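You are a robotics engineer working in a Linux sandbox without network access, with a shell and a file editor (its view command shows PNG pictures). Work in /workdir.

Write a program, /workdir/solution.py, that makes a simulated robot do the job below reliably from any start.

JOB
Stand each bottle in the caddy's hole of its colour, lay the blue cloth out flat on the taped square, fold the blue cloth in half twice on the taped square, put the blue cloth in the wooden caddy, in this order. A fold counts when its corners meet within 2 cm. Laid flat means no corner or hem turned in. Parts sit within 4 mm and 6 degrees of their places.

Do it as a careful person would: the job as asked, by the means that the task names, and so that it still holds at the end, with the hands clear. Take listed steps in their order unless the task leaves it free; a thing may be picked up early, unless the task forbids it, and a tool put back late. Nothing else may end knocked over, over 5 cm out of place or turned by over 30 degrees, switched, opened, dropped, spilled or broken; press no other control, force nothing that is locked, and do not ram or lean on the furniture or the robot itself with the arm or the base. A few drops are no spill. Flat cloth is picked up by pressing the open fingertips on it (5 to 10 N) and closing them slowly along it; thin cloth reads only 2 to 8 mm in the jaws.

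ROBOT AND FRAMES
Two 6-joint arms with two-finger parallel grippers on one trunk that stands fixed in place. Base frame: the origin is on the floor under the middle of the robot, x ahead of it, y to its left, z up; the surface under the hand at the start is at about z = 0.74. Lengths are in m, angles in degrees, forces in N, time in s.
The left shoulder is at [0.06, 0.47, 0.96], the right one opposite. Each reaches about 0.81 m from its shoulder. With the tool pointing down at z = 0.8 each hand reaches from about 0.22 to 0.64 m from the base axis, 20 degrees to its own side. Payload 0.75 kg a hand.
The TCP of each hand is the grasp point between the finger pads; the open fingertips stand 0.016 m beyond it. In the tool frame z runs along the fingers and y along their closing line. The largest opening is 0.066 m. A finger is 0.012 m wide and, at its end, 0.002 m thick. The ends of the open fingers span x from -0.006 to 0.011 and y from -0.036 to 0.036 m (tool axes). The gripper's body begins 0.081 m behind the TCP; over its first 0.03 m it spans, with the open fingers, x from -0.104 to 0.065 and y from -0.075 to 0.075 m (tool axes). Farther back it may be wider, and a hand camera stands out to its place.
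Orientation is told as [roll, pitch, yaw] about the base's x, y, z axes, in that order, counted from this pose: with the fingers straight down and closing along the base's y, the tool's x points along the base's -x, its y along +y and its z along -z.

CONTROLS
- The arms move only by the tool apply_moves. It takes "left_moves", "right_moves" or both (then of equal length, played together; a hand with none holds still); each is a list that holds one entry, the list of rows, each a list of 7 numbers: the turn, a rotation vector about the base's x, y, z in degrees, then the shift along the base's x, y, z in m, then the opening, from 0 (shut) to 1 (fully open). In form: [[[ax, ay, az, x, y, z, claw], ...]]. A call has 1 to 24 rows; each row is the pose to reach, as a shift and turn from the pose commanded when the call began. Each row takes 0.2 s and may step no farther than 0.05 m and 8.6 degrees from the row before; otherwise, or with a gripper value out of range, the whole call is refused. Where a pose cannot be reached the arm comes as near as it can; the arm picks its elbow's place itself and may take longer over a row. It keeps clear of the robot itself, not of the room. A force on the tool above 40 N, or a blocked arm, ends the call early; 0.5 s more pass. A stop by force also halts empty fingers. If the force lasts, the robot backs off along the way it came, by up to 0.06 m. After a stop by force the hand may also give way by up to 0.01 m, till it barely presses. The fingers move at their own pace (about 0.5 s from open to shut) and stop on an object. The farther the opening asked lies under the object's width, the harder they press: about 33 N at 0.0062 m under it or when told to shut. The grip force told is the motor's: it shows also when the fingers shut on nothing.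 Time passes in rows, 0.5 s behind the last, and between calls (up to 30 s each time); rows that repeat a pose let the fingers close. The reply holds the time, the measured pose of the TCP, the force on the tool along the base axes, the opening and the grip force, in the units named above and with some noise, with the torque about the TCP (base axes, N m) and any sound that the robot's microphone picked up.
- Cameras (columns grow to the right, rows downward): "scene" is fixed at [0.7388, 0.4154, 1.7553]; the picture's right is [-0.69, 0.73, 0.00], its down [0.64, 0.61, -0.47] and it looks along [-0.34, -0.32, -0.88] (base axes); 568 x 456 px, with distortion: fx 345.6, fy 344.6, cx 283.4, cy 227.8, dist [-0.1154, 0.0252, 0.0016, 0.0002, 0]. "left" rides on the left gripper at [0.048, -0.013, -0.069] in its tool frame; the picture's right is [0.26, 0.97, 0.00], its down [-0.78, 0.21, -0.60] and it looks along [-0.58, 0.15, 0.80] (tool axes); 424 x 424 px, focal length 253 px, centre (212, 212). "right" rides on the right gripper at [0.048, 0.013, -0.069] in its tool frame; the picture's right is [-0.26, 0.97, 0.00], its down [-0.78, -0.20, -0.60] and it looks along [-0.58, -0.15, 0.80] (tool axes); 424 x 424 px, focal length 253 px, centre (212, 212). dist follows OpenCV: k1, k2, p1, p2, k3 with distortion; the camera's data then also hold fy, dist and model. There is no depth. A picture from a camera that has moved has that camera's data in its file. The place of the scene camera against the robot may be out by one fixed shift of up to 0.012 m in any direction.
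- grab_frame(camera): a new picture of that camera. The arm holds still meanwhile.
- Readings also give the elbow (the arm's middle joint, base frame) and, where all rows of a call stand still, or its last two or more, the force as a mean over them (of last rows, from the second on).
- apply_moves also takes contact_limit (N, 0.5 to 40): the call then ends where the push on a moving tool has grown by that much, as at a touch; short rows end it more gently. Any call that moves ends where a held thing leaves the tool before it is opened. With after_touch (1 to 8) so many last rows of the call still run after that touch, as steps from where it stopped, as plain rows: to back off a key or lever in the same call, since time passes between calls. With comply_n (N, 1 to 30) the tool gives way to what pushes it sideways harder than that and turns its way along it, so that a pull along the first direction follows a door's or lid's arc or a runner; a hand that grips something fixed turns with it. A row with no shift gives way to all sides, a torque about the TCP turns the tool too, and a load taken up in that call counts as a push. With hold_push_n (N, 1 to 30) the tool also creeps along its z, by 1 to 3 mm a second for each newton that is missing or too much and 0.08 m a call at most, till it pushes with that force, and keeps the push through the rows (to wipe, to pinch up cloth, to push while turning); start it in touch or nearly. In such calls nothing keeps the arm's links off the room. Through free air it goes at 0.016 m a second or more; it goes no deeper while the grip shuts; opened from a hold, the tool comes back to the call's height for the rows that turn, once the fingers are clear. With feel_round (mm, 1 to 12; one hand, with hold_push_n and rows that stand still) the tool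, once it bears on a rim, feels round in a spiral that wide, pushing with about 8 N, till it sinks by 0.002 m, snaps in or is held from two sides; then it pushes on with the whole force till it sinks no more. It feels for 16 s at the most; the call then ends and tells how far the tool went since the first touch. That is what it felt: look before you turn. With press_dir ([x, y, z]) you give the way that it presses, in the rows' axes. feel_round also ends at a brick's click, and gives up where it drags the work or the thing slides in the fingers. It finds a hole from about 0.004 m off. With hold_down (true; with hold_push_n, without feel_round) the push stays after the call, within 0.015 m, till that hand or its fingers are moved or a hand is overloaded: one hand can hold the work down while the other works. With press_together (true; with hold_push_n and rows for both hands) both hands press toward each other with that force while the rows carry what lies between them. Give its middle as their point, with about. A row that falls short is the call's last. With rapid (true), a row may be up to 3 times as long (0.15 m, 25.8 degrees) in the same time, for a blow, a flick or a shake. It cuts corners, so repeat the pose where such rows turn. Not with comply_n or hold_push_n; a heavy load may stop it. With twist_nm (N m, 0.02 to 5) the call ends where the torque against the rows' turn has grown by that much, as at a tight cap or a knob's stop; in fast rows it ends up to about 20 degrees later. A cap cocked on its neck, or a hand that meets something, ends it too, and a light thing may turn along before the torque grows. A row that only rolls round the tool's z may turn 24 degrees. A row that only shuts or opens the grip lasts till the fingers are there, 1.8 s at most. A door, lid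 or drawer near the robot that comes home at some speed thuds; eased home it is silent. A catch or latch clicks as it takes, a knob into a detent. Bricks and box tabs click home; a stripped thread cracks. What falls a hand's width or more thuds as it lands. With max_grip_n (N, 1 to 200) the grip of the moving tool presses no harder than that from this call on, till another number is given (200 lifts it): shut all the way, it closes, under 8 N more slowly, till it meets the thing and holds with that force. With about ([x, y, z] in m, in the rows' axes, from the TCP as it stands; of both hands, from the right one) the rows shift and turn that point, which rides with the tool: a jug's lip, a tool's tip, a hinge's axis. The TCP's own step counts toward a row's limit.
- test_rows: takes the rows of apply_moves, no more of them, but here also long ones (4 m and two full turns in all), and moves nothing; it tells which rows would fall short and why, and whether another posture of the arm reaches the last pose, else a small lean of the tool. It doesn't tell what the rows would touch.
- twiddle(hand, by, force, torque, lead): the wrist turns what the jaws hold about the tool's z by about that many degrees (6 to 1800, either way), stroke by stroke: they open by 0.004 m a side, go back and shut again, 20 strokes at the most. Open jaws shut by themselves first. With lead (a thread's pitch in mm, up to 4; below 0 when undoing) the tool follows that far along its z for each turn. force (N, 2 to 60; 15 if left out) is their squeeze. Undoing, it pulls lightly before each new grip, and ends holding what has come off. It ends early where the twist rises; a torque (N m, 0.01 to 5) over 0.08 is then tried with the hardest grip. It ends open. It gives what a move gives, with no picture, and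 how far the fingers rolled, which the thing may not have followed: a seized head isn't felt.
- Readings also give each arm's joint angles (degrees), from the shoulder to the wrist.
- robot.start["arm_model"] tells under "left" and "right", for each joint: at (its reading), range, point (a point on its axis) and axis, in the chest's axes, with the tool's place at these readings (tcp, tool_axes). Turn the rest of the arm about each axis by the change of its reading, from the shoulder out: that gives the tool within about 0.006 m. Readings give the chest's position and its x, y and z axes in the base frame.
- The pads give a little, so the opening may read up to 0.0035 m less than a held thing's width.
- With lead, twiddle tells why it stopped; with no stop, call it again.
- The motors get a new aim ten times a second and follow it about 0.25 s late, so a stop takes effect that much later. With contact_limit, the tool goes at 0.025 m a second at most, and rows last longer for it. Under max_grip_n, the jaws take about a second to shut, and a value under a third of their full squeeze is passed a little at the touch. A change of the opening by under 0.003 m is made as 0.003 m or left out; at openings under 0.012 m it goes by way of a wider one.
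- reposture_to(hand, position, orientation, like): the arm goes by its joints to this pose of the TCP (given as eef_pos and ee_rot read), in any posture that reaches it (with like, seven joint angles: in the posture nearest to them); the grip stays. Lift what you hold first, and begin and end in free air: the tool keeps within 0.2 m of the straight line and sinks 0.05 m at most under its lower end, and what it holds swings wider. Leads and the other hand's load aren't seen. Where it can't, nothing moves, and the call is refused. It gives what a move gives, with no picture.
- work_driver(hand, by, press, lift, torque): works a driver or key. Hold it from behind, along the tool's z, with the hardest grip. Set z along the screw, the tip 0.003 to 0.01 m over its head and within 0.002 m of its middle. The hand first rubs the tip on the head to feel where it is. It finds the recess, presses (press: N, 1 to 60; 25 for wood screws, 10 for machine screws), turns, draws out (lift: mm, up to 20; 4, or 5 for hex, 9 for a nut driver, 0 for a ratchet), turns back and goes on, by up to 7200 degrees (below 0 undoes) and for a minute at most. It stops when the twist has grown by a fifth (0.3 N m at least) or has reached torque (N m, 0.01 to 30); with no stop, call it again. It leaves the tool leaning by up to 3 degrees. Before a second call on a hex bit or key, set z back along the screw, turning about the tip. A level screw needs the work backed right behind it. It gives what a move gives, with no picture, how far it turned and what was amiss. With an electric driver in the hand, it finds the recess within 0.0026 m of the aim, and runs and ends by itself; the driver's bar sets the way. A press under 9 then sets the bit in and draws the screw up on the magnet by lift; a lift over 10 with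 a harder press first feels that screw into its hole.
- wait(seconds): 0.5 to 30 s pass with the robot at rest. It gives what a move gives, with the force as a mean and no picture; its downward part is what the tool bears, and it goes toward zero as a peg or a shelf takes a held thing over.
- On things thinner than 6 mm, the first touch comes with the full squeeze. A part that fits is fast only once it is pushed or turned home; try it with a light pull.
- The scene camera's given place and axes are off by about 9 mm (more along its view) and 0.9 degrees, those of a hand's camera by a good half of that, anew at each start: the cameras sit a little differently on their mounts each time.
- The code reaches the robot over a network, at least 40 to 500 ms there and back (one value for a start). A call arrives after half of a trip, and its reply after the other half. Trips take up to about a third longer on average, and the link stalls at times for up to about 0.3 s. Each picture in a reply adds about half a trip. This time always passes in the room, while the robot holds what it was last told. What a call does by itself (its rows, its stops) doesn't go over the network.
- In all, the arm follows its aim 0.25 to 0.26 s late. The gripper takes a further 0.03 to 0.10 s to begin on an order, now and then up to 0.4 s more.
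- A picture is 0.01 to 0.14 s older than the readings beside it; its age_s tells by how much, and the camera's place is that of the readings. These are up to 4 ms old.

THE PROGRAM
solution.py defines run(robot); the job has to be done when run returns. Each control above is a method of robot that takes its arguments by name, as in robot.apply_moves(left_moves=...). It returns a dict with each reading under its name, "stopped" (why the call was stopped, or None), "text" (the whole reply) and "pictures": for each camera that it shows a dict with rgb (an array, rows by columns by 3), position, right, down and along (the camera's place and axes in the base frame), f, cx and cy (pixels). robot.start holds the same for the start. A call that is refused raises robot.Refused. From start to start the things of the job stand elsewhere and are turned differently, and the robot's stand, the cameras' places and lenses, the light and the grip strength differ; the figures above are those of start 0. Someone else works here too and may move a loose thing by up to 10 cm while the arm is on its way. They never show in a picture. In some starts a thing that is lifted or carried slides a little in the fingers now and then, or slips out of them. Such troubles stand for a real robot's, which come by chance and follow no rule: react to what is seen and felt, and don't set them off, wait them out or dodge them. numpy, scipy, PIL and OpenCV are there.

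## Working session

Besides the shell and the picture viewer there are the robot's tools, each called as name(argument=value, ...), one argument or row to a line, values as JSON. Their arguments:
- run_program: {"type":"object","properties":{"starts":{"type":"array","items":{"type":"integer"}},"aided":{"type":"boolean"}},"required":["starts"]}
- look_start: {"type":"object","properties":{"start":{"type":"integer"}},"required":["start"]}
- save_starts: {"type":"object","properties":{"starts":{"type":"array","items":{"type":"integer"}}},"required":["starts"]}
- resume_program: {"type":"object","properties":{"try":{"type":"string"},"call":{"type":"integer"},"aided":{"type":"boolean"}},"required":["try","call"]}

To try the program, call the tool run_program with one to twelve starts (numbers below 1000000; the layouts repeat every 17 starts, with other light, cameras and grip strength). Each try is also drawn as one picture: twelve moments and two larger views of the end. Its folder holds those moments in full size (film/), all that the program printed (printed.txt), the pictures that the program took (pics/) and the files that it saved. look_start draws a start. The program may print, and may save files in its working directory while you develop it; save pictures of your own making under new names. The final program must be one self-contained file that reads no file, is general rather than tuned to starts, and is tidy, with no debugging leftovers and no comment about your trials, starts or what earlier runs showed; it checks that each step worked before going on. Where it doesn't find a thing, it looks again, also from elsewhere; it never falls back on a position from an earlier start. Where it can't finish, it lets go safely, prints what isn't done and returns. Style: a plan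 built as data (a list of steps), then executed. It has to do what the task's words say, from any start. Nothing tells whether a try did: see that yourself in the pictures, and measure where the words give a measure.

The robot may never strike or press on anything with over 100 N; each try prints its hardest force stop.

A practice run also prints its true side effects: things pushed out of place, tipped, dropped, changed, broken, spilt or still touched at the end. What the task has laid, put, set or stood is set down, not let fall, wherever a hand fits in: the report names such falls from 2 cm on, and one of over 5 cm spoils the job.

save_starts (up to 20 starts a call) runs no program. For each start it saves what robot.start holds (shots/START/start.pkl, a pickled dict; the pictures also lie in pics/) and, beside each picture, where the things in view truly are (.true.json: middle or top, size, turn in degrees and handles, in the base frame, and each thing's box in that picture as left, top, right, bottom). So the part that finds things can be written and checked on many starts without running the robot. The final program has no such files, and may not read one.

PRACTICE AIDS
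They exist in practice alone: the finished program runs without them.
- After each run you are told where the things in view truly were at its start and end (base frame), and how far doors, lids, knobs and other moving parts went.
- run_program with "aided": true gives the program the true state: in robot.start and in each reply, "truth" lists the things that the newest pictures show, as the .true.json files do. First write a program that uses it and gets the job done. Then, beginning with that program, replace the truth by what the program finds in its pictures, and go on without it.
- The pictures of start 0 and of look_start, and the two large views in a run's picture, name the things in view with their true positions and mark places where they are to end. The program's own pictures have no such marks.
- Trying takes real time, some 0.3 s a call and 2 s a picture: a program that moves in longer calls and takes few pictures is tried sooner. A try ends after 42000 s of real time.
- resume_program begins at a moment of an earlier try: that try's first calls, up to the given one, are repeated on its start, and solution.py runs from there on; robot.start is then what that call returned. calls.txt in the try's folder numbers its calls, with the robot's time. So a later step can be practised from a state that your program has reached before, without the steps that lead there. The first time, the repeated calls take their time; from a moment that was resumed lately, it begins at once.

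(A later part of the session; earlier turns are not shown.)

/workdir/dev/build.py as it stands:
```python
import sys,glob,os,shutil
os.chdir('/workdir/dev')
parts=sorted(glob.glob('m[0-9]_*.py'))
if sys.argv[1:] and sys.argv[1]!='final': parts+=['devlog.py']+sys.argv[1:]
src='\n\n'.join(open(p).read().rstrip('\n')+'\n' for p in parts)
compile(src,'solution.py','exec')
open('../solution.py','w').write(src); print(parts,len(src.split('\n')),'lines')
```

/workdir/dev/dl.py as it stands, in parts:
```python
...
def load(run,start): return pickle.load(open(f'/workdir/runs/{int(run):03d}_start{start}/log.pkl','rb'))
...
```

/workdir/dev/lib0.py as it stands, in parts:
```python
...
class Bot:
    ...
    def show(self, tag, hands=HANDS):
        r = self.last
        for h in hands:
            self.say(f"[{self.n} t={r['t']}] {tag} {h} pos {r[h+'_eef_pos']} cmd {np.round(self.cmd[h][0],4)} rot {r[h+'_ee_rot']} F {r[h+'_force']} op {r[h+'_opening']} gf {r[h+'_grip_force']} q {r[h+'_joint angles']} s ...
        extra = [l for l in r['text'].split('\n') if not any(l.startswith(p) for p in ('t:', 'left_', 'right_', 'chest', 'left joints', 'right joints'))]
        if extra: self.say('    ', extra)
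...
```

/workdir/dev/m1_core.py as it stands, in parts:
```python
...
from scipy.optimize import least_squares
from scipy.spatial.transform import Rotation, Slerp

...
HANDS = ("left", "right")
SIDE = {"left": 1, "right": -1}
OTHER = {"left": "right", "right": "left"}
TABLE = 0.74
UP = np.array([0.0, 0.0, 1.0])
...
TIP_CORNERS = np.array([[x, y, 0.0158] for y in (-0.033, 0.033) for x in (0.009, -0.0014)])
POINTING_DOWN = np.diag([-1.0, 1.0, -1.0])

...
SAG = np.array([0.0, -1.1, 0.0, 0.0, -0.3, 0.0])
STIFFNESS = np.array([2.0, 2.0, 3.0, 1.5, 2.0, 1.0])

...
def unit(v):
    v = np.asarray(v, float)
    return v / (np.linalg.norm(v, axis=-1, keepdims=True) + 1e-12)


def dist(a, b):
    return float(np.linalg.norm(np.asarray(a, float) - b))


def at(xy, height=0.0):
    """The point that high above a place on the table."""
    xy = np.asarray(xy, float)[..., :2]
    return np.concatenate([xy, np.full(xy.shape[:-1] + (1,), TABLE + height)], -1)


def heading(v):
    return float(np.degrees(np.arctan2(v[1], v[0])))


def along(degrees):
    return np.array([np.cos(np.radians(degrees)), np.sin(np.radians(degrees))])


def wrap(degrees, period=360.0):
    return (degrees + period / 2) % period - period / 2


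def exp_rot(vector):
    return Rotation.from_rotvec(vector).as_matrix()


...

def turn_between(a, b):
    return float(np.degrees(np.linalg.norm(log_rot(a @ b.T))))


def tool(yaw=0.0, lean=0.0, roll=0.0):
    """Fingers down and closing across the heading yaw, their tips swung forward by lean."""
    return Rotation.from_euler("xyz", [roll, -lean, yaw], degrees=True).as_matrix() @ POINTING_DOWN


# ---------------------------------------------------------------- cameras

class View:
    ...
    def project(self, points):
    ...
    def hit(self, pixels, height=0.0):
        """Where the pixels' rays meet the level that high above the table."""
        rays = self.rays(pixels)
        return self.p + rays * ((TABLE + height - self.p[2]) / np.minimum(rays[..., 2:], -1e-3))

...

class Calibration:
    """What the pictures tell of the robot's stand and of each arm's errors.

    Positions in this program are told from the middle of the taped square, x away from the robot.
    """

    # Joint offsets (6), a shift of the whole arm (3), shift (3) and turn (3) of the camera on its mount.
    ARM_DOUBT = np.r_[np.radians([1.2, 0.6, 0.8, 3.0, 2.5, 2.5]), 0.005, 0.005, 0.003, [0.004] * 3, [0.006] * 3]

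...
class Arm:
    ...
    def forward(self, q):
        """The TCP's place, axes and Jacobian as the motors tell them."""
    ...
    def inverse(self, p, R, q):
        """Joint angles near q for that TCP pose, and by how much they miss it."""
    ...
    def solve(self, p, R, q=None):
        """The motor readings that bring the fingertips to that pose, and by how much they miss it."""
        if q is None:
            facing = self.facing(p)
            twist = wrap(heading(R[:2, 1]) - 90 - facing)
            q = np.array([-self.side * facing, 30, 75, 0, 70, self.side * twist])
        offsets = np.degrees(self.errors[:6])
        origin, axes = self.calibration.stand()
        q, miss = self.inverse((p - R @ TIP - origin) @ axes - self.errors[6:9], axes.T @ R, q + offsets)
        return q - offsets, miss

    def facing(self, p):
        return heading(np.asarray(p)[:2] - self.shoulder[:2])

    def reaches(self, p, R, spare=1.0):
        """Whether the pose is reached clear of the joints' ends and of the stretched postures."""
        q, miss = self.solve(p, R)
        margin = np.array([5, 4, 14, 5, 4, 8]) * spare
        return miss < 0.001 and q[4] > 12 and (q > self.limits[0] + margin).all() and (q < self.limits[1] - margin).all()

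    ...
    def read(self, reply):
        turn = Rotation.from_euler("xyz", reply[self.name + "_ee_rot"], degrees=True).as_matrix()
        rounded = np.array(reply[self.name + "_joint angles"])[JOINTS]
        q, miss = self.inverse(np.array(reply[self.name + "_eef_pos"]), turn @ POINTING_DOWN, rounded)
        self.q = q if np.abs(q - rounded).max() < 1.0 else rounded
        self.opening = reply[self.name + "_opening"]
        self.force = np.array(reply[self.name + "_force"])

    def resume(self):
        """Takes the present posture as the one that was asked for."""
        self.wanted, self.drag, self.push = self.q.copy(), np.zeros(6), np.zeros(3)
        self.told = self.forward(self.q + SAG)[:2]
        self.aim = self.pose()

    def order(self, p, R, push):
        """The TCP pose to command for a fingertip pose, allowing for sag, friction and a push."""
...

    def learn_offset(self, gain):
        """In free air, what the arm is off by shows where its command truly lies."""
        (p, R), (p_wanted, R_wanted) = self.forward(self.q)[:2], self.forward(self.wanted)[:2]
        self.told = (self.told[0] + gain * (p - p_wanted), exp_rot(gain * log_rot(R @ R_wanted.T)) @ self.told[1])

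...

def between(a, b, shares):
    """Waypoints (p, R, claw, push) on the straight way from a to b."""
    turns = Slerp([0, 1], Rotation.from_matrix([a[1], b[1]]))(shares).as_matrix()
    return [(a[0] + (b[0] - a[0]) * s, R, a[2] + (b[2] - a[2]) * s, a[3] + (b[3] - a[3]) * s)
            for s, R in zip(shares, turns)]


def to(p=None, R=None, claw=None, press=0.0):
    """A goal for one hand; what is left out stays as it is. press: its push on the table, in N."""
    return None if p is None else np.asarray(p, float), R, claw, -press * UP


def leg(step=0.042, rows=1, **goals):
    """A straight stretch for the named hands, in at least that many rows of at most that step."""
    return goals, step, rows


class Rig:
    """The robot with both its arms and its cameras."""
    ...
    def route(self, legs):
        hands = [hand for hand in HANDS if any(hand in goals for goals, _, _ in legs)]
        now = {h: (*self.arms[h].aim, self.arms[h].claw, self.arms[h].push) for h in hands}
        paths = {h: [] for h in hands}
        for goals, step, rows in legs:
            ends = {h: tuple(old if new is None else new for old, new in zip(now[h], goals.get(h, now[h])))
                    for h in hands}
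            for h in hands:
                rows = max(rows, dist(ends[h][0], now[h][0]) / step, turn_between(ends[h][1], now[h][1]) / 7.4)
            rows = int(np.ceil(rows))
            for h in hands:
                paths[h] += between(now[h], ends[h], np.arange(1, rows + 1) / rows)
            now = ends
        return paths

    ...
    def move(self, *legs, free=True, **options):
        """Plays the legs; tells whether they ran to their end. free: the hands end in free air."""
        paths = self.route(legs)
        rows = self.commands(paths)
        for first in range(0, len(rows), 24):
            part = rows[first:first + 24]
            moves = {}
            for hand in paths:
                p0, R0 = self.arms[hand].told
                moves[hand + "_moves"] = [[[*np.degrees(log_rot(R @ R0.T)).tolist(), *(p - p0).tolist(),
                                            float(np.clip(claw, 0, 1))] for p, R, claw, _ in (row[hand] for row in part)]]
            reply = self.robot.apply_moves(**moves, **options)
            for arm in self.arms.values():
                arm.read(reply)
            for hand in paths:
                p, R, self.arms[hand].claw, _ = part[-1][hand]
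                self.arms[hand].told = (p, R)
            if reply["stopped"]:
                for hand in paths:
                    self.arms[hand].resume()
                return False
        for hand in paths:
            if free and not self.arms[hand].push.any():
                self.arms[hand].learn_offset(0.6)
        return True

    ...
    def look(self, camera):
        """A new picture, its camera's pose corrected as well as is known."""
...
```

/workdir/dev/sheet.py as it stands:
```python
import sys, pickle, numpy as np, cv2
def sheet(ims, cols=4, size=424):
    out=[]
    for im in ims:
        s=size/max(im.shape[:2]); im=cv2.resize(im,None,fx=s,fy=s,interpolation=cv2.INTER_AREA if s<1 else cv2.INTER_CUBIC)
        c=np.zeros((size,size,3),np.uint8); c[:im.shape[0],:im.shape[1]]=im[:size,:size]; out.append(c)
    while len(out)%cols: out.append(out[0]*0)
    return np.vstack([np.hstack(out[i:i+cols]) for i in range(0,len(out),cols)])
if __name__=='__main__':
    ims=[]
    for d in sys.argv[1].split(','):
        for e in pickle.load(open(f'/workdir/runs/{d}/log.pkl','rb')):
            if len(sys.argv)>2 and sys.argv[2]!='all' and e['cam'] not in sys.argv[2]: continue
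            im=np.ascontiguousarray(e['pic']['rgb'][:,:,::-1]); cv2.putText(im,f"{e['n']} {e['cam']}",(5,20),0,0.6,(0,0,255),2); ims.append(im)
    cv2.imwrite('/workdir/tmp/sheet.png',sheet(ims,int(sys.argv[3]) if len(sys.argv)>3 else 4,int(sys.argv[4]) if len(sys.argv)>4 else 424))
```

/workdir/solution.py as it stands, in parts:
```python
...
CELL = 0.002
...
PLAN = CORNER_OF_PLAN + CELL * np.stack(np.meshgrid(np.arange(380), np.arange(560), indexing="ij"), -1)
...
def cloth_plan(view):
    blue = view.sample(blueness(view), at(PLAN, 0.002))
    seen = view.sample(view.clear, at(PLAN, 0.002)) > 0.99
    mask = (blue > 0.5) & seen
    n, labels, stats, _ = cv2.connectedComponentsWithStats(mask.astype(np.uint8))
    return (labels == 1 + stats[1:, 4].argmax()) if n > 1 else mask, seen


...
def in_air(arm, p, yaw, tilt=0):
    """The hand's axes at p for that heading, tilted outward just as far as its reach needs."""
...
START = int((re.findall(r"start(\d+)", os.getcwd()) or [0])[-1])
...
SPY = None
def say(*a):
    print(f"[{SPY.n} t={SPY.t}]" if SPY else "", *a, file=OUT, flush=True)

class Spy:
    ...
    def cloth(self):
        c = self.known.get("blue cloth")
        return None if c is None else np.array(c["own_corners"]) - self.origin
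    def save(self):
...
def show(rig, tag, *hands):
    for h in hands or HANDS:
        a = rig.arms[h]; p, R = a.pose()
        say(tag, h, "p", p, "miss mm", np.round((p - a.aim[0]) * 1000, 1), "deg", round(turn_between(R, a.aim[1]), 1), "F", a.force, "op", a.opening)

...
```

```bash
cd /workdir; cat runs/005_start0/out.txt | cut -c1-220; for s in 2 7; do grep -A3 STOPPED runs/005_start$s/out.txt | cut -c1-250; done; for s in 0 1 2 3 4 5 6 7 8 10 11 12; do tail -3 runs/005_start$s/out.txt | tr '\n' ' ' | cut -c1-150; echo; done
```

```text
[3 t=4.0] look2 left p [-0.0029  0.2025  0.9939] miss mm [-2.9  2.5 -6.1] deg 1.0 F [ 3.7 -3.  -1.5] op 0.066
[3 t=4.0] look2 right p [ 0.0016 -0.1983  0.9957] miss mm [ 1.6  1.7 -4.3] deg 0.3 F [-6.9 -4.8 -1.9] op 0.066
[7 t=6.8] look3 left p [-0.0806  0.1611  0.8625] miss mm [-0.6  1.1  2.5] deg 0.3 F [ 1.  -0.9  2.9] op 0.066
[7 t=6.8] look3 right p [-0.0819 -0.1308  0.8762] miss mm [-1.9 -0.8 -3.8] deg 0.7 F [1.3 1.9 2.4] op 0.066
[10 t=9.5] above left p [-0.0498  0.0981  0.7705] miss mm [ 0.2 -1.9  0.5] deg 0.6 F [-5.4  7.5  2.6] op 0.066
[10 t=9.5] settled left p [-0.0498  0.0981  0.7705] miss mm [ 0.2 -1.9  0.5] deg 0.6 F [-5.4  7.5  2.6] op 0.066
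[11 t=11.1] press 0 left p [-0.0498  0.097   0.7409] miss mm [ 0.2 -3.   0.9] deg 0.3 F [-3.3  3.3  2.4] op 0.066
[12 t=12.5] press 5 left p [-0.05    0.0975  0.7388] miss mm [-0.  -2.5 -1.2] deg 0.2 F [ 1.8 -3.6 15.9] op 0.066
[13 t=13.9] press 10 left p [-0.05    0.0975  0.7387] miss mm [-0.  -2.5 -1.3] deg 0.2 F [-3.   2.  21.7] op 0.066
[14 t=15.3] press 15 left p [-0.05    0.0975  0.7385] miss mm [-0.  -2.5 -1.5] deg 0.2 F [ 1.4 -0.1 30. ] op 0.066
[15 t=16.6] press 7 left p [-0.05    0.0975  0.7387] miss mm [-0.  -2.5 -1.3] deg 0.2 F [ 0.4 -1.2 17.3] op 0.066
[17 t=20.6] pinch left [0.166 0.306] yaw -17 lean 0 claw 1.0
[18 t=22.4] above left p [0.1648 0.3084 0.7687] miss mm [-1.2  2.4 -1.3] deg 0.2 F [ 0.2 -0.6  2.3] op 0.066
[21 t=24.8] settled left p [0.1653 0.3061 0.7687] miss mm [-0.7  0.1 -1.3] deg 0.3 F [-12.5   4.6   1.2] op 0.066
[22 t=26.3] pressed left p [0.1654 0.3057 0.742 ] miss mm [-0.6 -0.3 -0. ] deg 0.5 F [ 3.5 -1.3  4.1] op 0.066
[24 t=34.0] shut left p [0.1645 0.3034 0.7413] miss mm [-1.4 -2.7 -0.7] deg 0.5 F [ 5.8 -2.4  7.7] op 0.0084
[25 t=35.2] lifted left p [0.1652 0.3041 0.7762] miss mm [-0.8 -1.9 -3.8] deg 0.8 F [-1.5  1.1 -4.7] op 0.008
[29 t=40.9] hanging [[ 0.0401  0.0167 -0.0619]
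 [ 0.0521 -0.0693 -0.0219]
 [-0.0359  0.0787 -0.0419]
 [ 0.0281 -0.0003 -0.1109]]
[33 t=56.0] corners [[0.098 0.127 0.741]
 [0.126 0.059 0.754]
 [0.007 0.227 0.741]
 [0.004 0.104 0.741]] trailing 3
[33 t=56.0] way 45.00721336764568 angle 64.53796604353592
[33 t=56.0] pinch right [0.0323 0.1323] yaw 45 lean 55 claw 1.0
[34 t=59.3] above right p [0.0289 0.1312 0.7663] miss mm [-3.3 -1.1 -3.7] deg 0.6 F [-2.4 -5.7  6.1] op 0.066
[37 t=61.6] settled right p [0.0302 0.1343 0.769 ] miss mm [-2.1  2.  -1. ] deg 0.4 F [-3.  -7.2  4.1] op 0.066
[38 t=63.3] pressed right p [0.0323 0.1326 0.7435] miss mm [-0.   0.3  1.5] deg 0.4 F [-5.7 -6.  19.4] op 0.066
[40 t=71.2] shut right p [0.0294 0.135  0.7435] miss mm [-2.9  2.7  1.5] deg 0.5 F [-1.1  0.4 15.9] op 0.0032
[41 t=72.4] lifted right p [0.031  0.129  0.7689] miss mm [ -1.3  -3.3 -11.1] deg 1.5 F [ 3.2  5.5 -6.5] op 0.0026
[42 t=72.4] Traceback (most recent call last):
  File "solution.py", line 706, in run
    body(spy)
    ~~~~^^^^^
  File "solution.py", line 775, in run
    p = at(xy + way * 0.08, 0.36); rig.move(leg(right=to(p, in_air(Rr, p, yaw))))
                                                            ~~~~~~^^^^^^^^^^^^
  File "solution.py", line 636, in in_air
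    raise Trouble(f"out of reach {arm.name} {p} {yaw}")
<run_path>.Trouble: out of reach right [0.0888 0.1889 1.1   ] 45.007213367645676

[42 t=72.4] real seconds 576
[14 t=14.8] STOPPED stopped in row 4 (left hand): the force on the tool passed its limit at 42 N (the readings are from after the stop); the commanded pose is now the measured one
[14 t=14.8]     ['stops so far: 1, the hardest at 42 N', 'stopped in row 4 (left hand): the force on the tool passed its limit at 42 N (the readings are from after the stop); the commanded pose is now the measured one']
[14 t=14.8] press 15 left p [-0.051   0.1015  0.7408] miss mm [0. 0. 0.] deg 0.0 F [-1.8  3.   5.1] op 0.066
[15 t=16.2]     ['stops so far: 1, the hardest at 42 N']
[14 t=15.3] STOPPED stopped in row 4 (left hand): the force on the tool passed its limit at 43 N (the readings are from after the stop); the commanded pose is now the measured one
[14 t=15.3]     ['stops so far: 1, the hardest at 43 N', 'stopped in row 4 (left hand): the force on the tool passed its limit at 43 N (the readings are from after the stop); the commanded pose is now the measured one']
[14 t=15.3] press 15 left p [-0.0527  0.1011  0.7419] miss mm [0. 0. 0.] deg 0.0 F [-2.2  2.9  5. ] op 0.066
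[15 t=16.7]     ['stops so far: 1, the hardest at 43 N']
<run_path>.Trouble: out of reach right [0.0888 0.1889 1.1   ] 45.007213367645676  [42 t=72.4] real seconds 576 

<run_path>.Trouble: out of reach right [0.054  0.1732 1.1   ] 73.07634390422487  [40 t=65.9] real seconds 621 

TypeError: bad operand type for unary -: 'NoneType'  [30 t=48.9] real seconds 391 

TypeError: bad operand type for unary -: 'NoneType'  [32 t=62.0] real seconds 426 

<run_path>.Trouble: out of reach right [0.0496 0.1353 1.1   ] 61.31525306134746  [45 t=75.0] real seconds 514 

TypeError: bad operand type for unary -: 'NoneType'  [36 t=63.1] real seconds 559 

TypeError: bad operand type for unary -: 'NoneType'  [33 t=47.7] real seconds 282 

TypeError: bad operand type for unary -: 'NoneType'  [32 t=51.9] real seconds 416 

<run_path>.Trouble: out of reach right [0.1263 0.137  1.1   ] 62.03928606380821  [45 t=78.8] real seconds 615 

TypeError: bad operand type for unary -: 'NoneType'  [35 t=51.3] real seconds 394 

TypeError: bad operand type for unary -: 'NoneType'  [36 t=70.8] real seconds 502 

TypeError: bad operand type for unary -: 'NoneType'  [33 t=46.8] real seconds 306 
```

```bash
cd /workdir; python3 dev/dl.py 5 0,1,2,3,4,5,6,8 hangl:zoom,laid1:plan 4 380
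```

```text
(no output)
```

View /workdir/tmp/sheet.png

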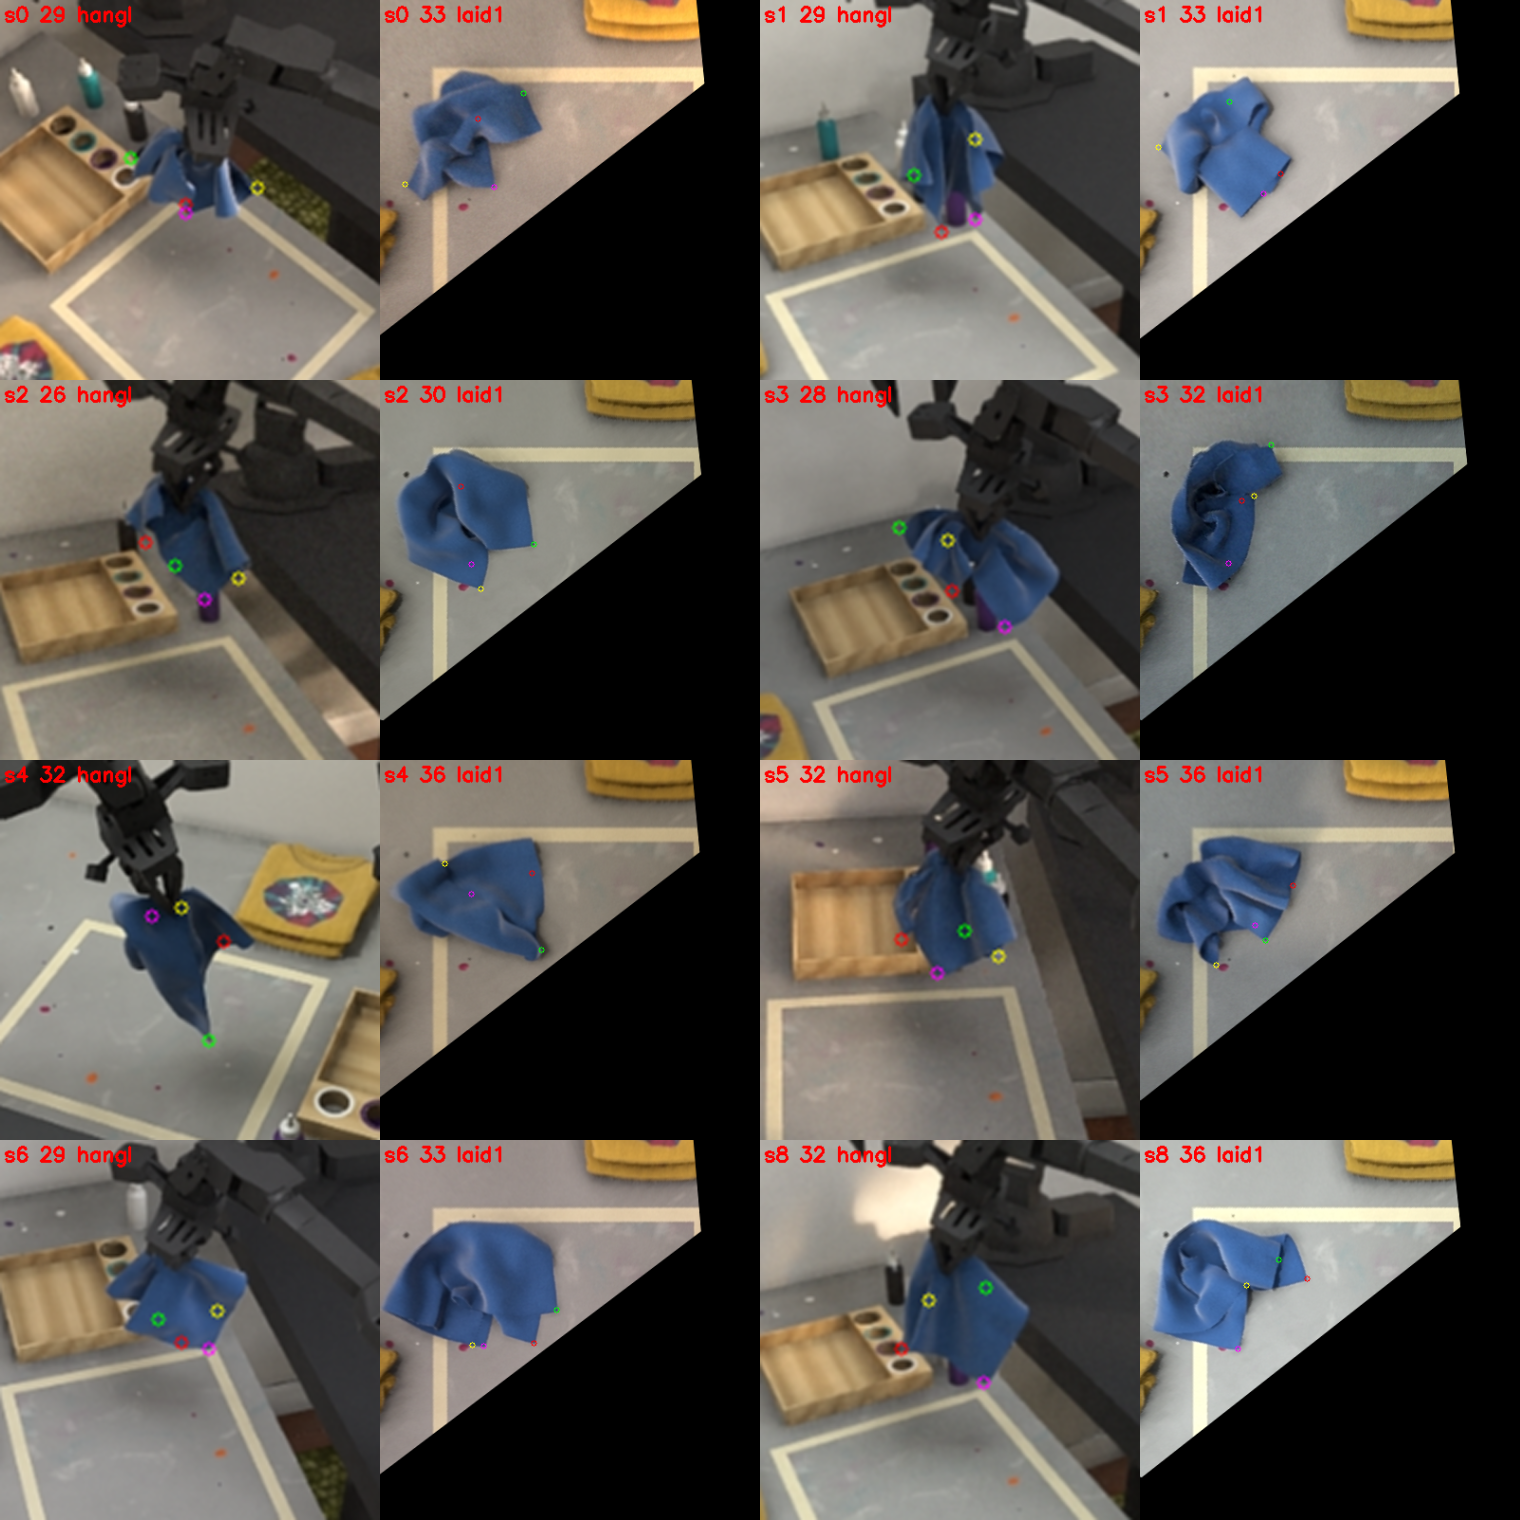

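```bash
cd /workdir; for s in 0 1 2 3 4 5 6 7 8 10 11 12; do echo -n "s$s "; grep -E "press [0-9]" runs/005_start$s/out.txt | sed -E 's/.*press ([0-9]+) left p \[.* ([0-9.]+) *\] miss.*F (\[[^]]*\]).*/\1:\2 \3/' | tr -s ' ' | tr '\n' '|'; echo; done; grep -h -E "above|settled" runs/005_start*/out.txt | sed -E 's/p \[[^]]*\]//; s/op .*//' | tr -s ' ' | head -44 | paste - - | cut -c1-200
```

```text
s0 0:0.7409 [-3.3 3.3 2.4]|5:0.7388 [ 1.8 -3.6 15.9]|10:0.7387 [-3. 2. 21.7]|15:0.7385 [ 1.4 -0.1 30. ]|7:0.7387 [ 0.4 -1.2 17.3]|
s1 0:0.7403 [-4.4 5.4 3.1]|5:0.7401 [-4.9 4.6 15.8]|10:0.74 [-2. 1.6 25.5]|15:0.7398 [-0.9 0.6 36.2]|7:0.7399 [-3.9 3.2 19.4]|
s2 0:0.7409 [-2.3 4.5 6.9]|5:0.7405 [-2.1 3.9 21.3]|10:0.7401 [-1.9 4.6 31.3]|15:0.7408 [-1.8 3. 5.1]|7:0.7405 [-7.7 10.6 18.5]|
s3 0:0.7414 [-5.9 7.6 9.5]|5:0.7412 [-7.2 5.6 18.3]|10:0.741 [-11.4 10.8 31.6]|15:0.7406 [-7.7 3.7 35.4]|7:0.7409 [-11.2 11.7 26.2]|
s4 0:0.7439 [ 0.8 -1.5 2.6]|5:0.7385 [ 4.2 -3.4 13.9]|10:0.7386 [-1.8 0.9 18.3]|15:0.7386 [-2.3 1. 28.5]|7:0.7385 [-0.3 0.2 18.1]|
s5 0:0.7411 [-0.4 -1.3 2.3]|5:0.7407 [ 0. 0.1 14.5]|10:0.7405 [ 0.1 0.7 25.2]|15:0.7403 [-0.8 2.2 29.7]|7:0.7406 [ 0.9 -1.8 20. ]|
s6 0:0.7418 [0.7 0.6 2.6]|5:0.7403 [-0.9 0.1 15. ]|10:0.7399 [ 0.3 -2. 23.5]|15:0.7393 [ 2.9 -4.4 30.9]|7:0.7397 [ 0. -1.4 13.7]|
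s7 0:0.7422 [-9.9 10.9 18.3]|5:0.7421 [-9. 5.8 23.3]|10:0.7418 [-9.6 8.3 32.3]|15:0.7419 [-2.2 2.9 5. ]|7:0.7418 [-16.1 12.7 28.1]|
s8 0:0.743 [ 1.6 -2.5 2.1]|5:0.739 [ 1.8 -3. 16. ]|10:0.7392 [ 3.8 -3.1 26.3]|15:0.7397 [ 3.5 -4.2 38.4]|7:0.7393 [-1.9 2.4 15.2]|
s10 0:0.7399 [-2.9 3. 3.3]|5:0.7391 [-3. 3.8 14. ]|10:0.7391 [-0.3 -0.1 30. ]|15:0.7391 [-1.1 0.3 37.7]|7:0.7391 [ 1.2 -0.6 22.5]|
s11 0:0.7436 [ 0.9 -1.6 2.7]|5:0.7405 [ 2.5 -2.1 17.1]|10:0.7406 [ 2.5 0.3 23.7]|15:0.7405 [ 4.4 -5. 35.9]|7:0.7406 [ 4.1 -1.9 16.5]|
s12 0:0.7443 [-1.8 3.4 4.1]|5:0.7417 [-6.3 6. 12.9]|10:0.7414 [-5.6 5.7 23.2]|15:0.7414 [-7.7 4.3 32.6]|7:0.7418 [-7.4 6.4 18.2]|
[10 t=9.5] above left miss mm [ 0.2 -1.9 0.5] deg 0.6 F [-5.4 7.5 2.6] 	[10 t=9.5] settled left miss mm [ 0.2 -1.9 0.5] deg 0.6 F [-5.4 7.5 2.6] 
[18 t=22.4] above left miss mm [-1.2 2.4 -1.3] deg 0.2 F [ 0.2 -0.6 2.3] 	[21 t=24.8] settled left miss mm [-0.7 0.1 -1.3] deg 0.3 F [-12.5 4.6 1.2] 
[34 t=59.3] above right miss mm [-3.3 -1.1 -3.7] deg 0.6 F [-2.4 -5.7 6.1] 	[37 t=61.6] settled right miss mm [-2.1 2. -1. ] deg 0.4 F [-3. -7.2 4.1] 
[10 t=10.5] above left miss mm [-1.5 -1.1 1.3] deg 0.5 F [-4.9 6.2 2.8] 	[10 t=10.5] settled left miss mm [-1.5 -1.1 1.3] deg 0.5 F [-4.9 6.2 2.8] 
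[18 t=24.7] above left miss mm [-0.8 4.2 0.3] deg 0.2 F [ 3. -0.4 2.6] 	[21 t=27.3] settled left miss mm [-0.5 0.7 -1.4] deg 0.2 F [-12.7 3.2 1.2] 
[34 t=53.0] above right miss mm [-1.5 -0.9 -6. ] deg 0.6 F [-6.9 -8.2 3.2] 	[35 t=53.9] settled right miss mm [ 0.2 0.9 -3.3] deg 0.2 F [-2.3 -2.4 2.6] 
[10 t=10.3] above left miss mm [-0.6 -2.4 2.7] deg 0.6 F [-3.9 5.2 2.5] 	[12 t=12.0] settled left miss mm [ 0.1 -1.8 0. ] deg 0.4 F [-4.3 3.1 2.1] 
[20 t=25.5] above left miss mm [-1.5 3.5 -2.3] deg 0.6 F [ 1.2 -0.8 2.1] 	[23 t=28.1] settled left miss mm [-1.4 1.2 -2.1] deg 0.5 F [-9.9 2.7 1.7] 
[10 t=14.6] above left miss mm [-2.5 2.5 -3. ] deg 0.5 F [ 1.9 -1.9 3.2] 	[13 t=18.1] settled left miss mm [-0.9 0.3 -2. ] deg 0.4 F [-6.9 6.8 2.1] 
[21 t=34.4] above left miss mm [-4.3 0.3 1.3] deg 0.2 F [ 4.3 -1.4 3. ] 	[24 t=37.8] settled left miss mm [-0.4 0.3 -0.7] deg 0.1 F [-16.8 4.3 0.8] 
[10 t=9.4] above left miss mm [-3.1 1.4 -0.3] deg 0.2 F [ 0.4 -2.7 2. ] 	[13 t=12.0] settled left miss mm [-2.6 0.4 -2.7] deg 0.5 F [-4.5 4. 3. ] 
[21 t=24.9] above left miss mm [-0.3 1.8 -2.2] deg 0.7 F [ 3.3 -0.6 2.9] 	[21 t=24.9] settled left miss mm [-0.3 1.8 -2.2] deg 0.7 F [ 3.3 -0.6 2.9] 
[10 t=9.3] above left miss mm [ 0.5 1.5 -0.2] deg 0.2 F [ 1.1 -1.9 2.6] 	[10 t=9.3] settled left miss mm [ 0.5 1.5 -0.2] deg 0.2 F [ 1.1 -1.9 2.6] 
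[18 t=22.1] above left miss mm [-0.9 1.3 -3.1] deg 0.2 F [ 3.5 -0.6 3.2] 	[18 t=22.1] settled left miss mm [-0.9 1.3 -3.1] deg 0.2 F [ 3.5 -0.6 3.2] 
[10 t=13.7] above left miss mm [-1.5 0.8 -0.7] deg 0.2 F [ 1. -0.7 3.3] 	[10 t=13.7] settled left miss mm [-1.5 0.8 -0.7] deg 0.2 F [ 1. -0.7 3.3] 
[18 t=29.4] above left miss mm [-2.2 1.1 0.5] deg 0.5 F [ 3. -0.3 2.8] 	[20 t=31.6] settled left miss mm [-0.6 1.1 -1.8] deg 0.6 F [-14.1 1.7 1.6] 
[10 t=10.8] above left miss mm [ 0.8 -1.8 1.1] deg 0.2 F [-5.6 6.4 1.4] 	[13 t=13.5] settled left miss mm [-0.2 -0.8 -2.4] deg 0.3 F [ 3.6 -2.9 0.1] 
[21 t=27.2] above left miss mm [-1.4 4.1 0.7] deg 0.3 F [ 2.3 -0.8 3.9] 	[24 t=29.8] settled left miss mm [-1.4 0. -3.3] deg 0.5 F [-3.6 1.1 1.6] 
[37 t=61.7] above right miss mm [-3.7 2.2 -5. ] deg 0.7 F [2.1 3.7 2.6] 	[40 t=64.4] settled right miss mm [ -2.9 -3.3 -10.8] deg 1.1 F [-3.4 -4.4 -0.8] 
[10 t=12.8] above left miss mm [ 2.3 -1.2 1.5] deg 0.3 F [-3.6 4.5 2.9] 	[13 t=15.8] settled left miss mm [ 0. -1.1 0.6] deg 0.1 F [-0.9 1.8 0.7] 
[21 t=30.7] above left miss mm [-0.8 2.8 -3.4] deg 0.4 F [ 2.5 -0.6 2.8] 	[24 t=33.8] settled left miss mm [-2.5 1.2 -3.5] deg 0.5 F [-6.7 1.5 0.7] 
[10 t=9.9] above left miss mm [-2.2 1.7 -3.6] deg 0.7 F [ 1. -0.9 3.6] 	[11 t=10.8] settled left miss mm [-1.5 0.6 -3.3] deg 0.4 F [ 0.8 -1.9 2.3] 
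```

```bash
cd /workdir/dev; cat > t10.py <<'EOF'
from dl import *
for s in [0,1,4,5,6,8,10,11]:
    d=pickle.load(open(f'../runs/005_start{s}/calls.pkl','rb'))
    class F: start=d['start']
    rig=Rig(F); a=rig.arms['left']
    p,R=a.told; X=[];Y=[];free=[];Q=[]
    for name,k,r in d['calls']:
        if name!='apply_moves': continue
        if r['stopped']: break
        if 'left_moves' in k:
            row=k['left_moves'][0][-1]; p=p+row[3:6]; R=exp_rot(np.radians(row[:3]))@R
        a.read(r); qc,m=a.inverse(p,R,a.q); J=a.forward(a.q)[2]
        X.append(qc-a.q); Y.append(J.T@np.r_[r['left_force'],r['left_torque']]); free.append(r['left_eef_pos'][2]>0.77); Q.append(a.q)
    X=np.array(X);Y=np.array(Y);free=np.array(free)
    K=[];B=[];S=[]
    for j in range(6):
        c=np.polyfit(X[:,j],Y[:,j],1); K.append(-c[0]); B.append(-c[1]/c[0]); S.append(np.std(Y[:,j]-np.polyval(c,X[:,j])))
    print(s,'K',np.round(K,2),'sag',np.round(B,2),'res',np.round(S,2),'fric Nm',np.round(np.percentile(np.abs(Y[free]),80,axis=0),2))
EOF
python3 t10.py
```

```text
0 K [ 0.7   2.33  2.64  0.16 -0.31  0.05] sag [-0.06 -1.22 -0.53  0.1   0.02 -0.05] res [0.27 2.53 2.18 0.12 1.47 0.02] fric Nm [0.37 1.68 3.08 0.15 2.14 0.03]
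1 K [ 0.37  2.19  3.13  0.3  -1.36  0.05] sag [ 0.04 -1.22 -0.35 -0.07 -0.34 -0.  ] res [0.36 2.98 2.26 0.18 1.55 0.02] fric Nm [0.38 1.7  3.3  0.16 2.38 0.03]
4 K [0.16 2.21 0.95 0.69 1.86 0.06] sag [-0.1  -1.31 -0.76 -0.09 -0.46  0.06] res [0.23 2.04 2.27 0.09 1.17 0.03] fric Nm [0.2  1.59 2.71 0.09 1.91 0.03]
5 K [ 0.63  2.26  2.67  1.04 -1.48  0.11] sag [-0.02 -1.04 -0.6   0.15 -0.07  0.01] res [0.28 2.62 1.99 0.14 1.24 0.05] fric Nm [0.24 1.71 2.65 0.12 1.86 0.03]
6 K [ 1.25  2.35  1.54  0.24 -0.36  0.12] sag [-0.   -1.41 -0.86  0.08  0.56 -0.3 ] res [0.31 2.87 2.55 0.14 1.53 0.05] fric Nm [0.37 2.07 2.36 0.17 2.05 0.04]
8 K [0.49 2.78 1.25 0.35 0.57 0.02] sag [-0.29 -1.3  -1.19 -0.04  0.35  0.6 ] res [0.26 2.97 2.77 0.19 1.22 0.05] fric Nm [0.43 1.22 2.53 0.14 2.1  0.03]
10 K [ 0.53  2.56  1.57 -0.01 -0.42  0.05] sag [-0.03 -1.11 -0.49 -4.31 -1.45 -0.08] res [0.26 3.15 2.81 0.12 1.39 0.03] fric Nm [0.27 1.41 2.79 0.09 2.27 0.04]
11 K [ 0.41  1.91  0.82  0.14 -0.51  0.02] sag [-0.26 -0.57 -2.82 -0.01  0.47  0.28] res [0.34 4.46 3.56 0.16 1.78 0.04] fric Nm [0.37 2.25 3.66 0.14 2.93 0.05]
```

```bash
cd /workdir/dev; python3 - <<'EOF'
s=open('m1_core.py').read()
s=s.replace("STIFFNESS = np.array([2.0, 2.0, 3.0, 1.5, 2.0, 1.0])","STIFFNESS = np.array([4.0, 4.0, 6.0, 3.0, 4.0, 2.0])")
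s=s.replace('''# ---------------------------------------------------------------- cameras
''','''def swing_and_yaw(R):
    """A hand's axes as a tilt (a rotation vector) of the upright hand with some heading."""
    axis = np.cross(-UP, R[:, 2])
    swing = unit(axis) * np.arctan2(np.linalg.norm(axis), -R[2, 2])
    return swing, heading(exp_rot(-swing) @ R[:, 1]) - 90


# ---------------------------------------------------------------- cameras
''',1)
s=s.replace('''            twist = wrap(heading(R[:2, 1]) - 90 - facing)
            q = np.array([-self.side * facing, 30, 75, 0, 70, self.side * twist])
''','''            q = np.array([-self.side * facing, 30, 75, 0, 70, self.side * wrap(swing_and_yaw(R)[1] - facing)])
''')
a=s.index('def between(a, b, shares):'); b=s.index('def to(p=None')
s=s[:a]+'''def between(a, b, shares, turn=None):
    """Waypoints (p, R, claw, push) on the straight way from a to b; the hand turns the short way or by turn."""
    (swing, yaw), (last_swing, last_yaw) = swing_and_yaw(a[1]), swing_and_yaw(b[1])
    turn = wrap(last_yaw - yaw) if turn is None else turn
    return [(a[0] + (b[0] - a[0]) * s, exp_rot(swing + (last_swing - swing) * s) @ tool(yaw + turn * s),
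             a[2] + (b[2] - a[2]) * s, a[3] + (b[3] - a[3]) * s) for s in shares]


'''+s[b:]
s=s.replace('''            for h in hands:
                rows = max(rows, dist(ends[h][0], now[h][0]) / step, turn_between(ends[h][1], now[h][1]) / 7.4)
            rows = int(np.ceil(rows))
            for h in hands:
                paths[h] += between(now[h], ends[h], np.arange(1, rows + 1) / rows)
''','''            turns = {h: self.arms[h].yaw_of(*ends[h][:2]) - self.arms[h].yaw_of(*now[h][:2]) for h in hands}
            for h in hands:
                angle = max(abs(turns[h]), turn_between(ends[h][1], now[h][1]))
                rows = max(rows, dist(ends[h][0], now[h][0]) / step, angle / 7.4)
            rows = int(np.ceil(rows))
            for h in hands:
                paths[h] += between(now[h], ends[h], np.arange(1, rows + 1) / rows, turns[h])
''')
s=s.replace('''    def reaches(self, p, R, spare=1.0):''','''    def yaw_of(self, p, R):
        """The hand's heading, counted so that it never passes the wrist's end."""
        return self.facing(p) + wrap(swing_and_yaw(R)[1] - self.facing(p))

    def reaches(self, p, R, spare=1.0):''')
s=s.replace("from scipy.spatial.transform import Rotation, Slerp","from scipy.spatial.transform import Rotation")
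s=s.replace('''    def learn_offset(self, gain):
        """In free air, what the arm is off by shows where its command truly lies."""
''','''    def learn_offset(self):
        """In free air, what the arm is off by shows where its command truly lies."""
        gain, self.gain = self.gain, max(0.35, 0.8 * self.gain)
''')
s=s.replace("self.arms[hand].learn_offset(0.6)","self.arms[hand].learn_offset()")
s=s.replace('''        self.aim = self.pose()

    def order''','''        self.aim, self.gain = self.pose(), 0.7

    def order''')
open('m1_core.py','w').write(s)
EOF
cat > x0.py <<'EOF'
# shared experiment helpers
def park(hand):
    return to([-0.15, SIDE[hand] * 0.37, 1.05], tool(-SIDE[hand] * 45, 0), 1.0)

def survey(rig, tag, hands=HANDS):
    rig.move(leg(**{h: to([-0.125, SIDE[h] * 0.16, 1.08], tool(-SIDE[h] * 50), 1.0) for h in hands}), leg(rows=2, **{h: to() for h in hands}))
    return [rig.look(h, tag + h[0]) for h in hands]

def calibrate(rig):
    rig.look("left"); rig.look("right")
    rig.move(leg(left=to([0.0, 0.2, 1.0], tool(-90)), right=to([0.0, -0.2, 1.0], tool(90))), leg(left=to(), right=to()))
    rig.look("left"); rig.look("right"); rig.look("scene")

def pinch_pose(arm, xy, yaws):
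    best = None
    for yaw in yaws:
        for lean in range(0, 46, 5):
            if all(arm.reaches(at(xy, h), tool(yaw, lean)) for h in (0, 0.07)):
                cost = lean + 0.1 * abs(wrap(yaw - arm.facing(xy)))
                if best is None or cost < best[0]: best = (cost, yaw, lean)
                break
    return best

def pinch(rig, hand, xy, R, claw=1.0, force=7.0, rows=7, tag="", aside=True):
    first = {hand: to(at(xy, 0.1), R, claw)}
    if aside: first[OTHER[hand]] = park(OTHER[hand])
    rig.move(leg(**first), leg(0.03, **{hand: to(at(xy, 0.02))}), leg(0.01, **{hand: to(at(xy, 0.002))}), leg(rows=2, **{hand: to(press=force - 1)}), leg(**{hand: to(press=force - 1)}))
    show(rig, "pressed", hand); rig.look(hand, tag + "down")
    rig.move(leg(rows=rows, **{hand: to(claw=0.0, press=force + 1)}), leg(rows=2, **{hand: to(press=force)}), free=False)
    show(rig, "shut", hand)
    rig.move(leg(0.015, rows=2, **{hand: to(at(xy, 0.05))}))
    show(rig, "lifted", hand); rig.look(hand, tag + "up")

def lay(rig, hand, E, d, yaw, length, extra=0.04, tag="", watch=True):
    arm, other = rig.arms[hand], OTHER[hand]
    a, b, c = at(E - d * extra, length + 0.03), at(E + d * (length - extra), 0.03), at(E + d * length, 0.012)
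    p = arm.aim[0]; up = np.r_[(p[:2] + a[:2]) / 2, a[2]]
    spot = np.array([-0.17, SIDE[other] * 0.36, 0.95])
    goals = {hand: to(a, in_air(arm, a, yaw))}
    if watch: goals[other] = to([-0.05, SIDE[other] * 0.33, 0.95], tool(heading(a[:2] - [-0.05, SIDE[other] * 0.33]), 32))
    rig.move(leg(**{hand: to(up, in_air(arm, up, swing_and_yaw(arm.aim[1])[1]))}), leg(**goals), leg(rows=4, **{hand: to()}))
    if watch: rig.look(other, tag + "hang")
    rig.look("scene", tag + "scene"); say("hanging", np.round((SPY.cloth() - arm.pose()[0]) * 1000).astype(int).tolist())
    length = min(length, max(0.05, (arm.pose()[0] - SPY.cloth())[:, 2].max()))
    m, b, c = at(E - d * extra, length + 0.005), at(E + d * (length - extra), 0.03), at(E + d * length, 0.012)
    rig.move(leg(**{hand: to(m, in_air(arm, m, yaw))}), leg(0.03, **{hand: to(b, in_air(arm, b, yaw)), other: park(other)}), leg(0.02, **{hand: to(c, in_air(arm, c, yaw))}),
             leg(**{hand: to(claw=0.7)}), leg(**{hand: to(c + 0.1 * UP)}))

def exposed(views, C):
    """truth corners that show on the outline: (k, way, angle)"""
    plans = [cloth_plan(v) for v in views]
    mask = np.all([m | ~s for m, s in plans], 0) & np.any([m for m, s in plans], 0)
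    out = []
    for k in range(4):
        near = mask & (np.linalg.norm(PLAN - C[k, :2], axis=-1) < 0.035)
        angle = near.sum() * CELL ** 2 / (np.pi * 0.035 ** 2) * 360
        if angle > 20: out.append((k, unit(PLAN[near].mean(0) - C[k, :2]), angle))
    return out

def fetch_heap(rig, robot):
    L = rig.arms["left"]
    c = (np.array(robot.known["blue cloth"]["centre"]) - robot.origin)[:2]
    _, yaw, lean = pinch_pose(L, c, [L.facing(c)])
    rig.move(leg(left=to(at(c, 0.18), tool(yaw, lean)), right=park("right")))
    pinch(rig, "left", c, tool(yaw, lean), 1.0, 2.0, 3, "heap")
    lay(rig, "left", np.array([-0.1, -0.02]), along(45), -45, 0.2, 0.03, "heap", watch=False)
EOF
cat > e6.py <<'EOF'
@harness
def run(robot):
    rig = Rig(robot); V = START % 17
    calibrate(rig); fetch_heap(rig, robot)
    for cycle in range(7):
        tag = f"c{cycle}"
        views = survey(rig, tag); C = robot.cloth()
        say("CYCLE", cycle, "open", robot.known["blue cloth"]["lies_open"], np.round((C - at([0, 0])) * 1000).astype(int).tolist())
        if cycle == 6: break
        kind = (V + cycle // 3) % 4
        claw, inset, turn = [(1.0, 0.04, 0), (0.65, 0.028, 0), (0.7, 0.033, 90), (0.8, 0.014, 90)][kind]
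        options = []
        for k, way, angle in exposed(views, C):
            xy = C[k, :2] + way * inset
            for hand in HANDS:
                pose = pinch_pose(rig.arms[hand], xy, [heading(way) + turn, heading(way) + turn + 180])
                if pose: options.append((abs(angle - 90) + pose[0] * 0.5 + 1500 * (C[k, 2] - TABLE), k, hand, xy, way, angle, pose))
        if not options:
            xy = C[:, :2].mean(0); hand = "left" if xy[1] > 0 else "right"
            options = [(0, -1, hand, xy, along(0), 0, pinch_pose(rig.arms[hand], xy, [rig.arms[hand].facing(xy)]))]
        _, k, hand, xy, way, angle, (_, yaw, lean) = min(options, key=lambda o: o[0])
        arm = rig.arms[hand]
        pinch(rig, hand, xy, tool(yaw, lean), claw, 7.0, 7 if V % 2 else 4, tag)
        E, d = (np.array([-0.1, -0.02]), along(40)) if hand == "left" else (np.array([-0.1, 0.04]), along(-35))
        for phi in ([180, 0, 90][cycle % 3], [0, 90, -90][cycle % 3], 45):
            face = wrap(yaw + heading(d) + phi - heading(way))
            if all(abs(wrap(face - arm.facing(p))) < 155 for p in (E - 0.04 * d, E + 0.32 * d)): break
        say("TRIAL", cycle, hand, "corner", k, "angle", round(angle), "z", round(C[k, 2] - TABLE, 3), "kind", kind, "lean", lean, "phi", phi, "opening", arm.opening)
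        lay(rig, hand, E, d, face, 0.32, 0.04, tag)
EOF
cat > mock.py <<'EOF'
"""dry run of solution.py on a kinematic stand-in: catches exceptions, refused rows and unreachable poses"""
import sys,pickle,os,json,copy
import numpy as np
os.chdir('/workdir/tmp')
g={}; exec(compile(open('/workdir/solution.py').read(),'solution.py','exec'),g)
def main(run,st):
    d=pickle.load(open(f'/workdir/runs/{int(run):03d}_start{st}/calls.pkl','rb')); start=d['start']
    truths=[r['truth'] for n,k,r in d['calls'] if r.get('truth')]
    arms={h:g['Arm'](h,start,g['Calibration']()) for h in g['HANDS']}
    from scipy.spatial.transform import Rotation as Ro
    class Mock:
        class Refused(Exception): pass
        def __init__(s): s.start=start; s.t=0; s.cmd={h:a.told for h,a in arms.items()}; s.claw={h:1 for h in arms}; s.k=0
        def reply(s,text=''):
            r=dict(t=round(s.t,1),stopped=None,text=text)
            for h,a in arms.items():
                p,R=a.forward(a.q)[:2]
                r.update({h+'_eef_pos':p,h+'_ee_rot':Ro.from_matrix(R@g['POINTING_DOWN']).as_euler('xyz',degrees=True),h+'_joint angles':np.insert(a.q,2,0),h+'_opening':max(0.002,s.claw[h]*0.066),h+'_force':[0,0,0],h+'_grip_force':0})
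            return r
        def apply_moves(s,**k):
            text=''
            for h,a in arms.items():
                if h+'_moves' not in k: continue
                rows=np.array(k[h+'_moves'][0]); assert len(rows)<=24; p0,R0=s.cmd[h]; p1,R1=p0,R0; n=len(rows)
                for row in rows:
                    p,R=p0+row[3:6],g['exp_rot'](np.radians(row[:3]))@R0
                    f=3 if k.get('rapid') else 1
                    assert g['dist'](p,p1)<=0.05*f and g['turn_between'](R,R1)<=8.6*f; p1,R1=p,R
                    q,m=a.inverse(p,R,a.q+g['SAG']); a.q=q-g['SAG']
                    if m>0.003: text=f'{h} out of reach {p} {q.round()}'
                s.cmd[h]=p,R; s.claw[h]=row[6]
            s.t+=0.2*n+0.7; return s.reply(text)
        def wait(s,seconds): s.t+=seconds; return s.reply()
        def grab_frame(s,camera):
            s.k+=1; pic=dict(start['pictures'][camera])
            if camera!='scene':
                a=arms[camera]; p,R=a.forward(a.q)[:2]; Rc=R@a.mount[1]
                pic.update(position=p+R@a.mount[0],right=Rc[:,0],down=Rc[:,1],along=Rc[:,2])
                v=g['View'](pic); uv=np.stack(np.meshgrid(np.arange(424.),np.arange(424.)),-1); P=v.hit(uv)
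                if s.k>2:
                    im=np.full((424,424,3),120,np.uint8); x,y=np.abs(P[...,0]-0.432),np.abs(P[...,1])
                    im[(x<.17)&(y<.19)&((x>.15)|(y>.17))]=(220,215,170)
                    C=np.array([x for x in truths[-1] if x['name']=='blue cloth'][0]['own_corners'])
                    g['cv2'].fillConvexPoly(im,g['cv2'].convexHull(np.clip(v.project(C),-999,999).astype(np.int32)),(40,80,140)); pic['rgb']=im
            return dict(pictures={camera:pic},truth=truths[-1] if s.k>6 else truths[0],text='')
    g['run'](Mock())
main(*sys.argv[1:])
EOF
python3 build.py x0.py e6.py; python3 mock.py 5 6 | grep -v -E "pressed|shut|lifted|hanging" | cut -c1-200 | tail -30
```

```text
['m1_core.py', 'm2_cloth.py', 'devlog.py', 'x0.py', 'e6.py'] 825 lines
[18 t=23.2] CYCLE 0 open 0.35 [[-18, 49, 1], [26, 17, 4], [-21, 133, 3], [-23, 118, 1]]
[23 t=31.1] TRIAL 0 left corner 0 angle 123 z 0.001 kind 0 lean 0 phi 180 opening 0.002
[31 t=48.9] CYCLE 1 open 0.35 [[-18, 49, 1], [26, 17, 4], [-21, 133, 3], [-23, 118, 1]]
[36 t=56.2] TRIAL 1 left corner 3 angle 54 z 0.001 kind 0 lean 0 phi 0 opening 0.002
[44 t=72.2] CYCLE 2 open 0.35 [[-18, 49, 1], [26, 17, 4], [-21, 133, 3], [-23, 118, 1]]
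[49 t=79.5] TRIAL 2 left corner 3 angle 55 z 0.001 kind 0 lean 0 phi -90 opening 0.002
[56 t=93.0] CYCLE 3 open 0.35 [[-18, 49, 1], [26, 17, 4], [-21, 133, 3], [-23, 118, 1]]
[61 t=100.3] TRIAL 3 left corner 3 angle 54 z 0.001 kind 1 lean 0 phi 180 opening 0.002
[68 t=114.6] CYCLE 4 open 0.35 [[-18, 49, 1], [26, 17, 4], [-21, 133, 3], [-23, 118, 1]]
[73 t=121.9] TRIAL 4 left corner 3 angle 55 z 0.001 kind 1 lean 0 phi 0 opening 0.002
[81 t=137.9] CYCLE 5 open 0.35 [[-18, 49, 1], [26, 17, 4], [-21, 133, 3], [-23, 118, 1]]
[86 t=145.2] TRIAL 5 left corner 3 angle 57 z 0.001 kind 1 lean 0 phi -90 opening 0.002
[93 t=158.7] CYCLE 6 open 0.35 [[-18, 49, 1], [26, 17, 4], [-21, 133, 3], [-23, 118, 1]]
[93 t=158.7] real seconds 8
```

```bash
cd /workdir/dev; python3 - <<'EOF'
s=open('e6.py').read()
s=s.replace('''        lay(rig, hand, E, d, face, 0.32, 0.04, tag)
''','''        try: lay(rig, hand, E, d, face, 0.32, 0.04, tag)
        except Trouble as e: say("TROUBLE", e); rig.move(leg(**{hand: to(claw=1.0)}))
''')
open('e6.py','w').write(s)
EOF
python3 build.py x0.py e6.py
```

```text
['m1_core.py', 'm2_cloth.py', 'devlog.py', 'x0.py', 'e6.py'] 826 lines
```

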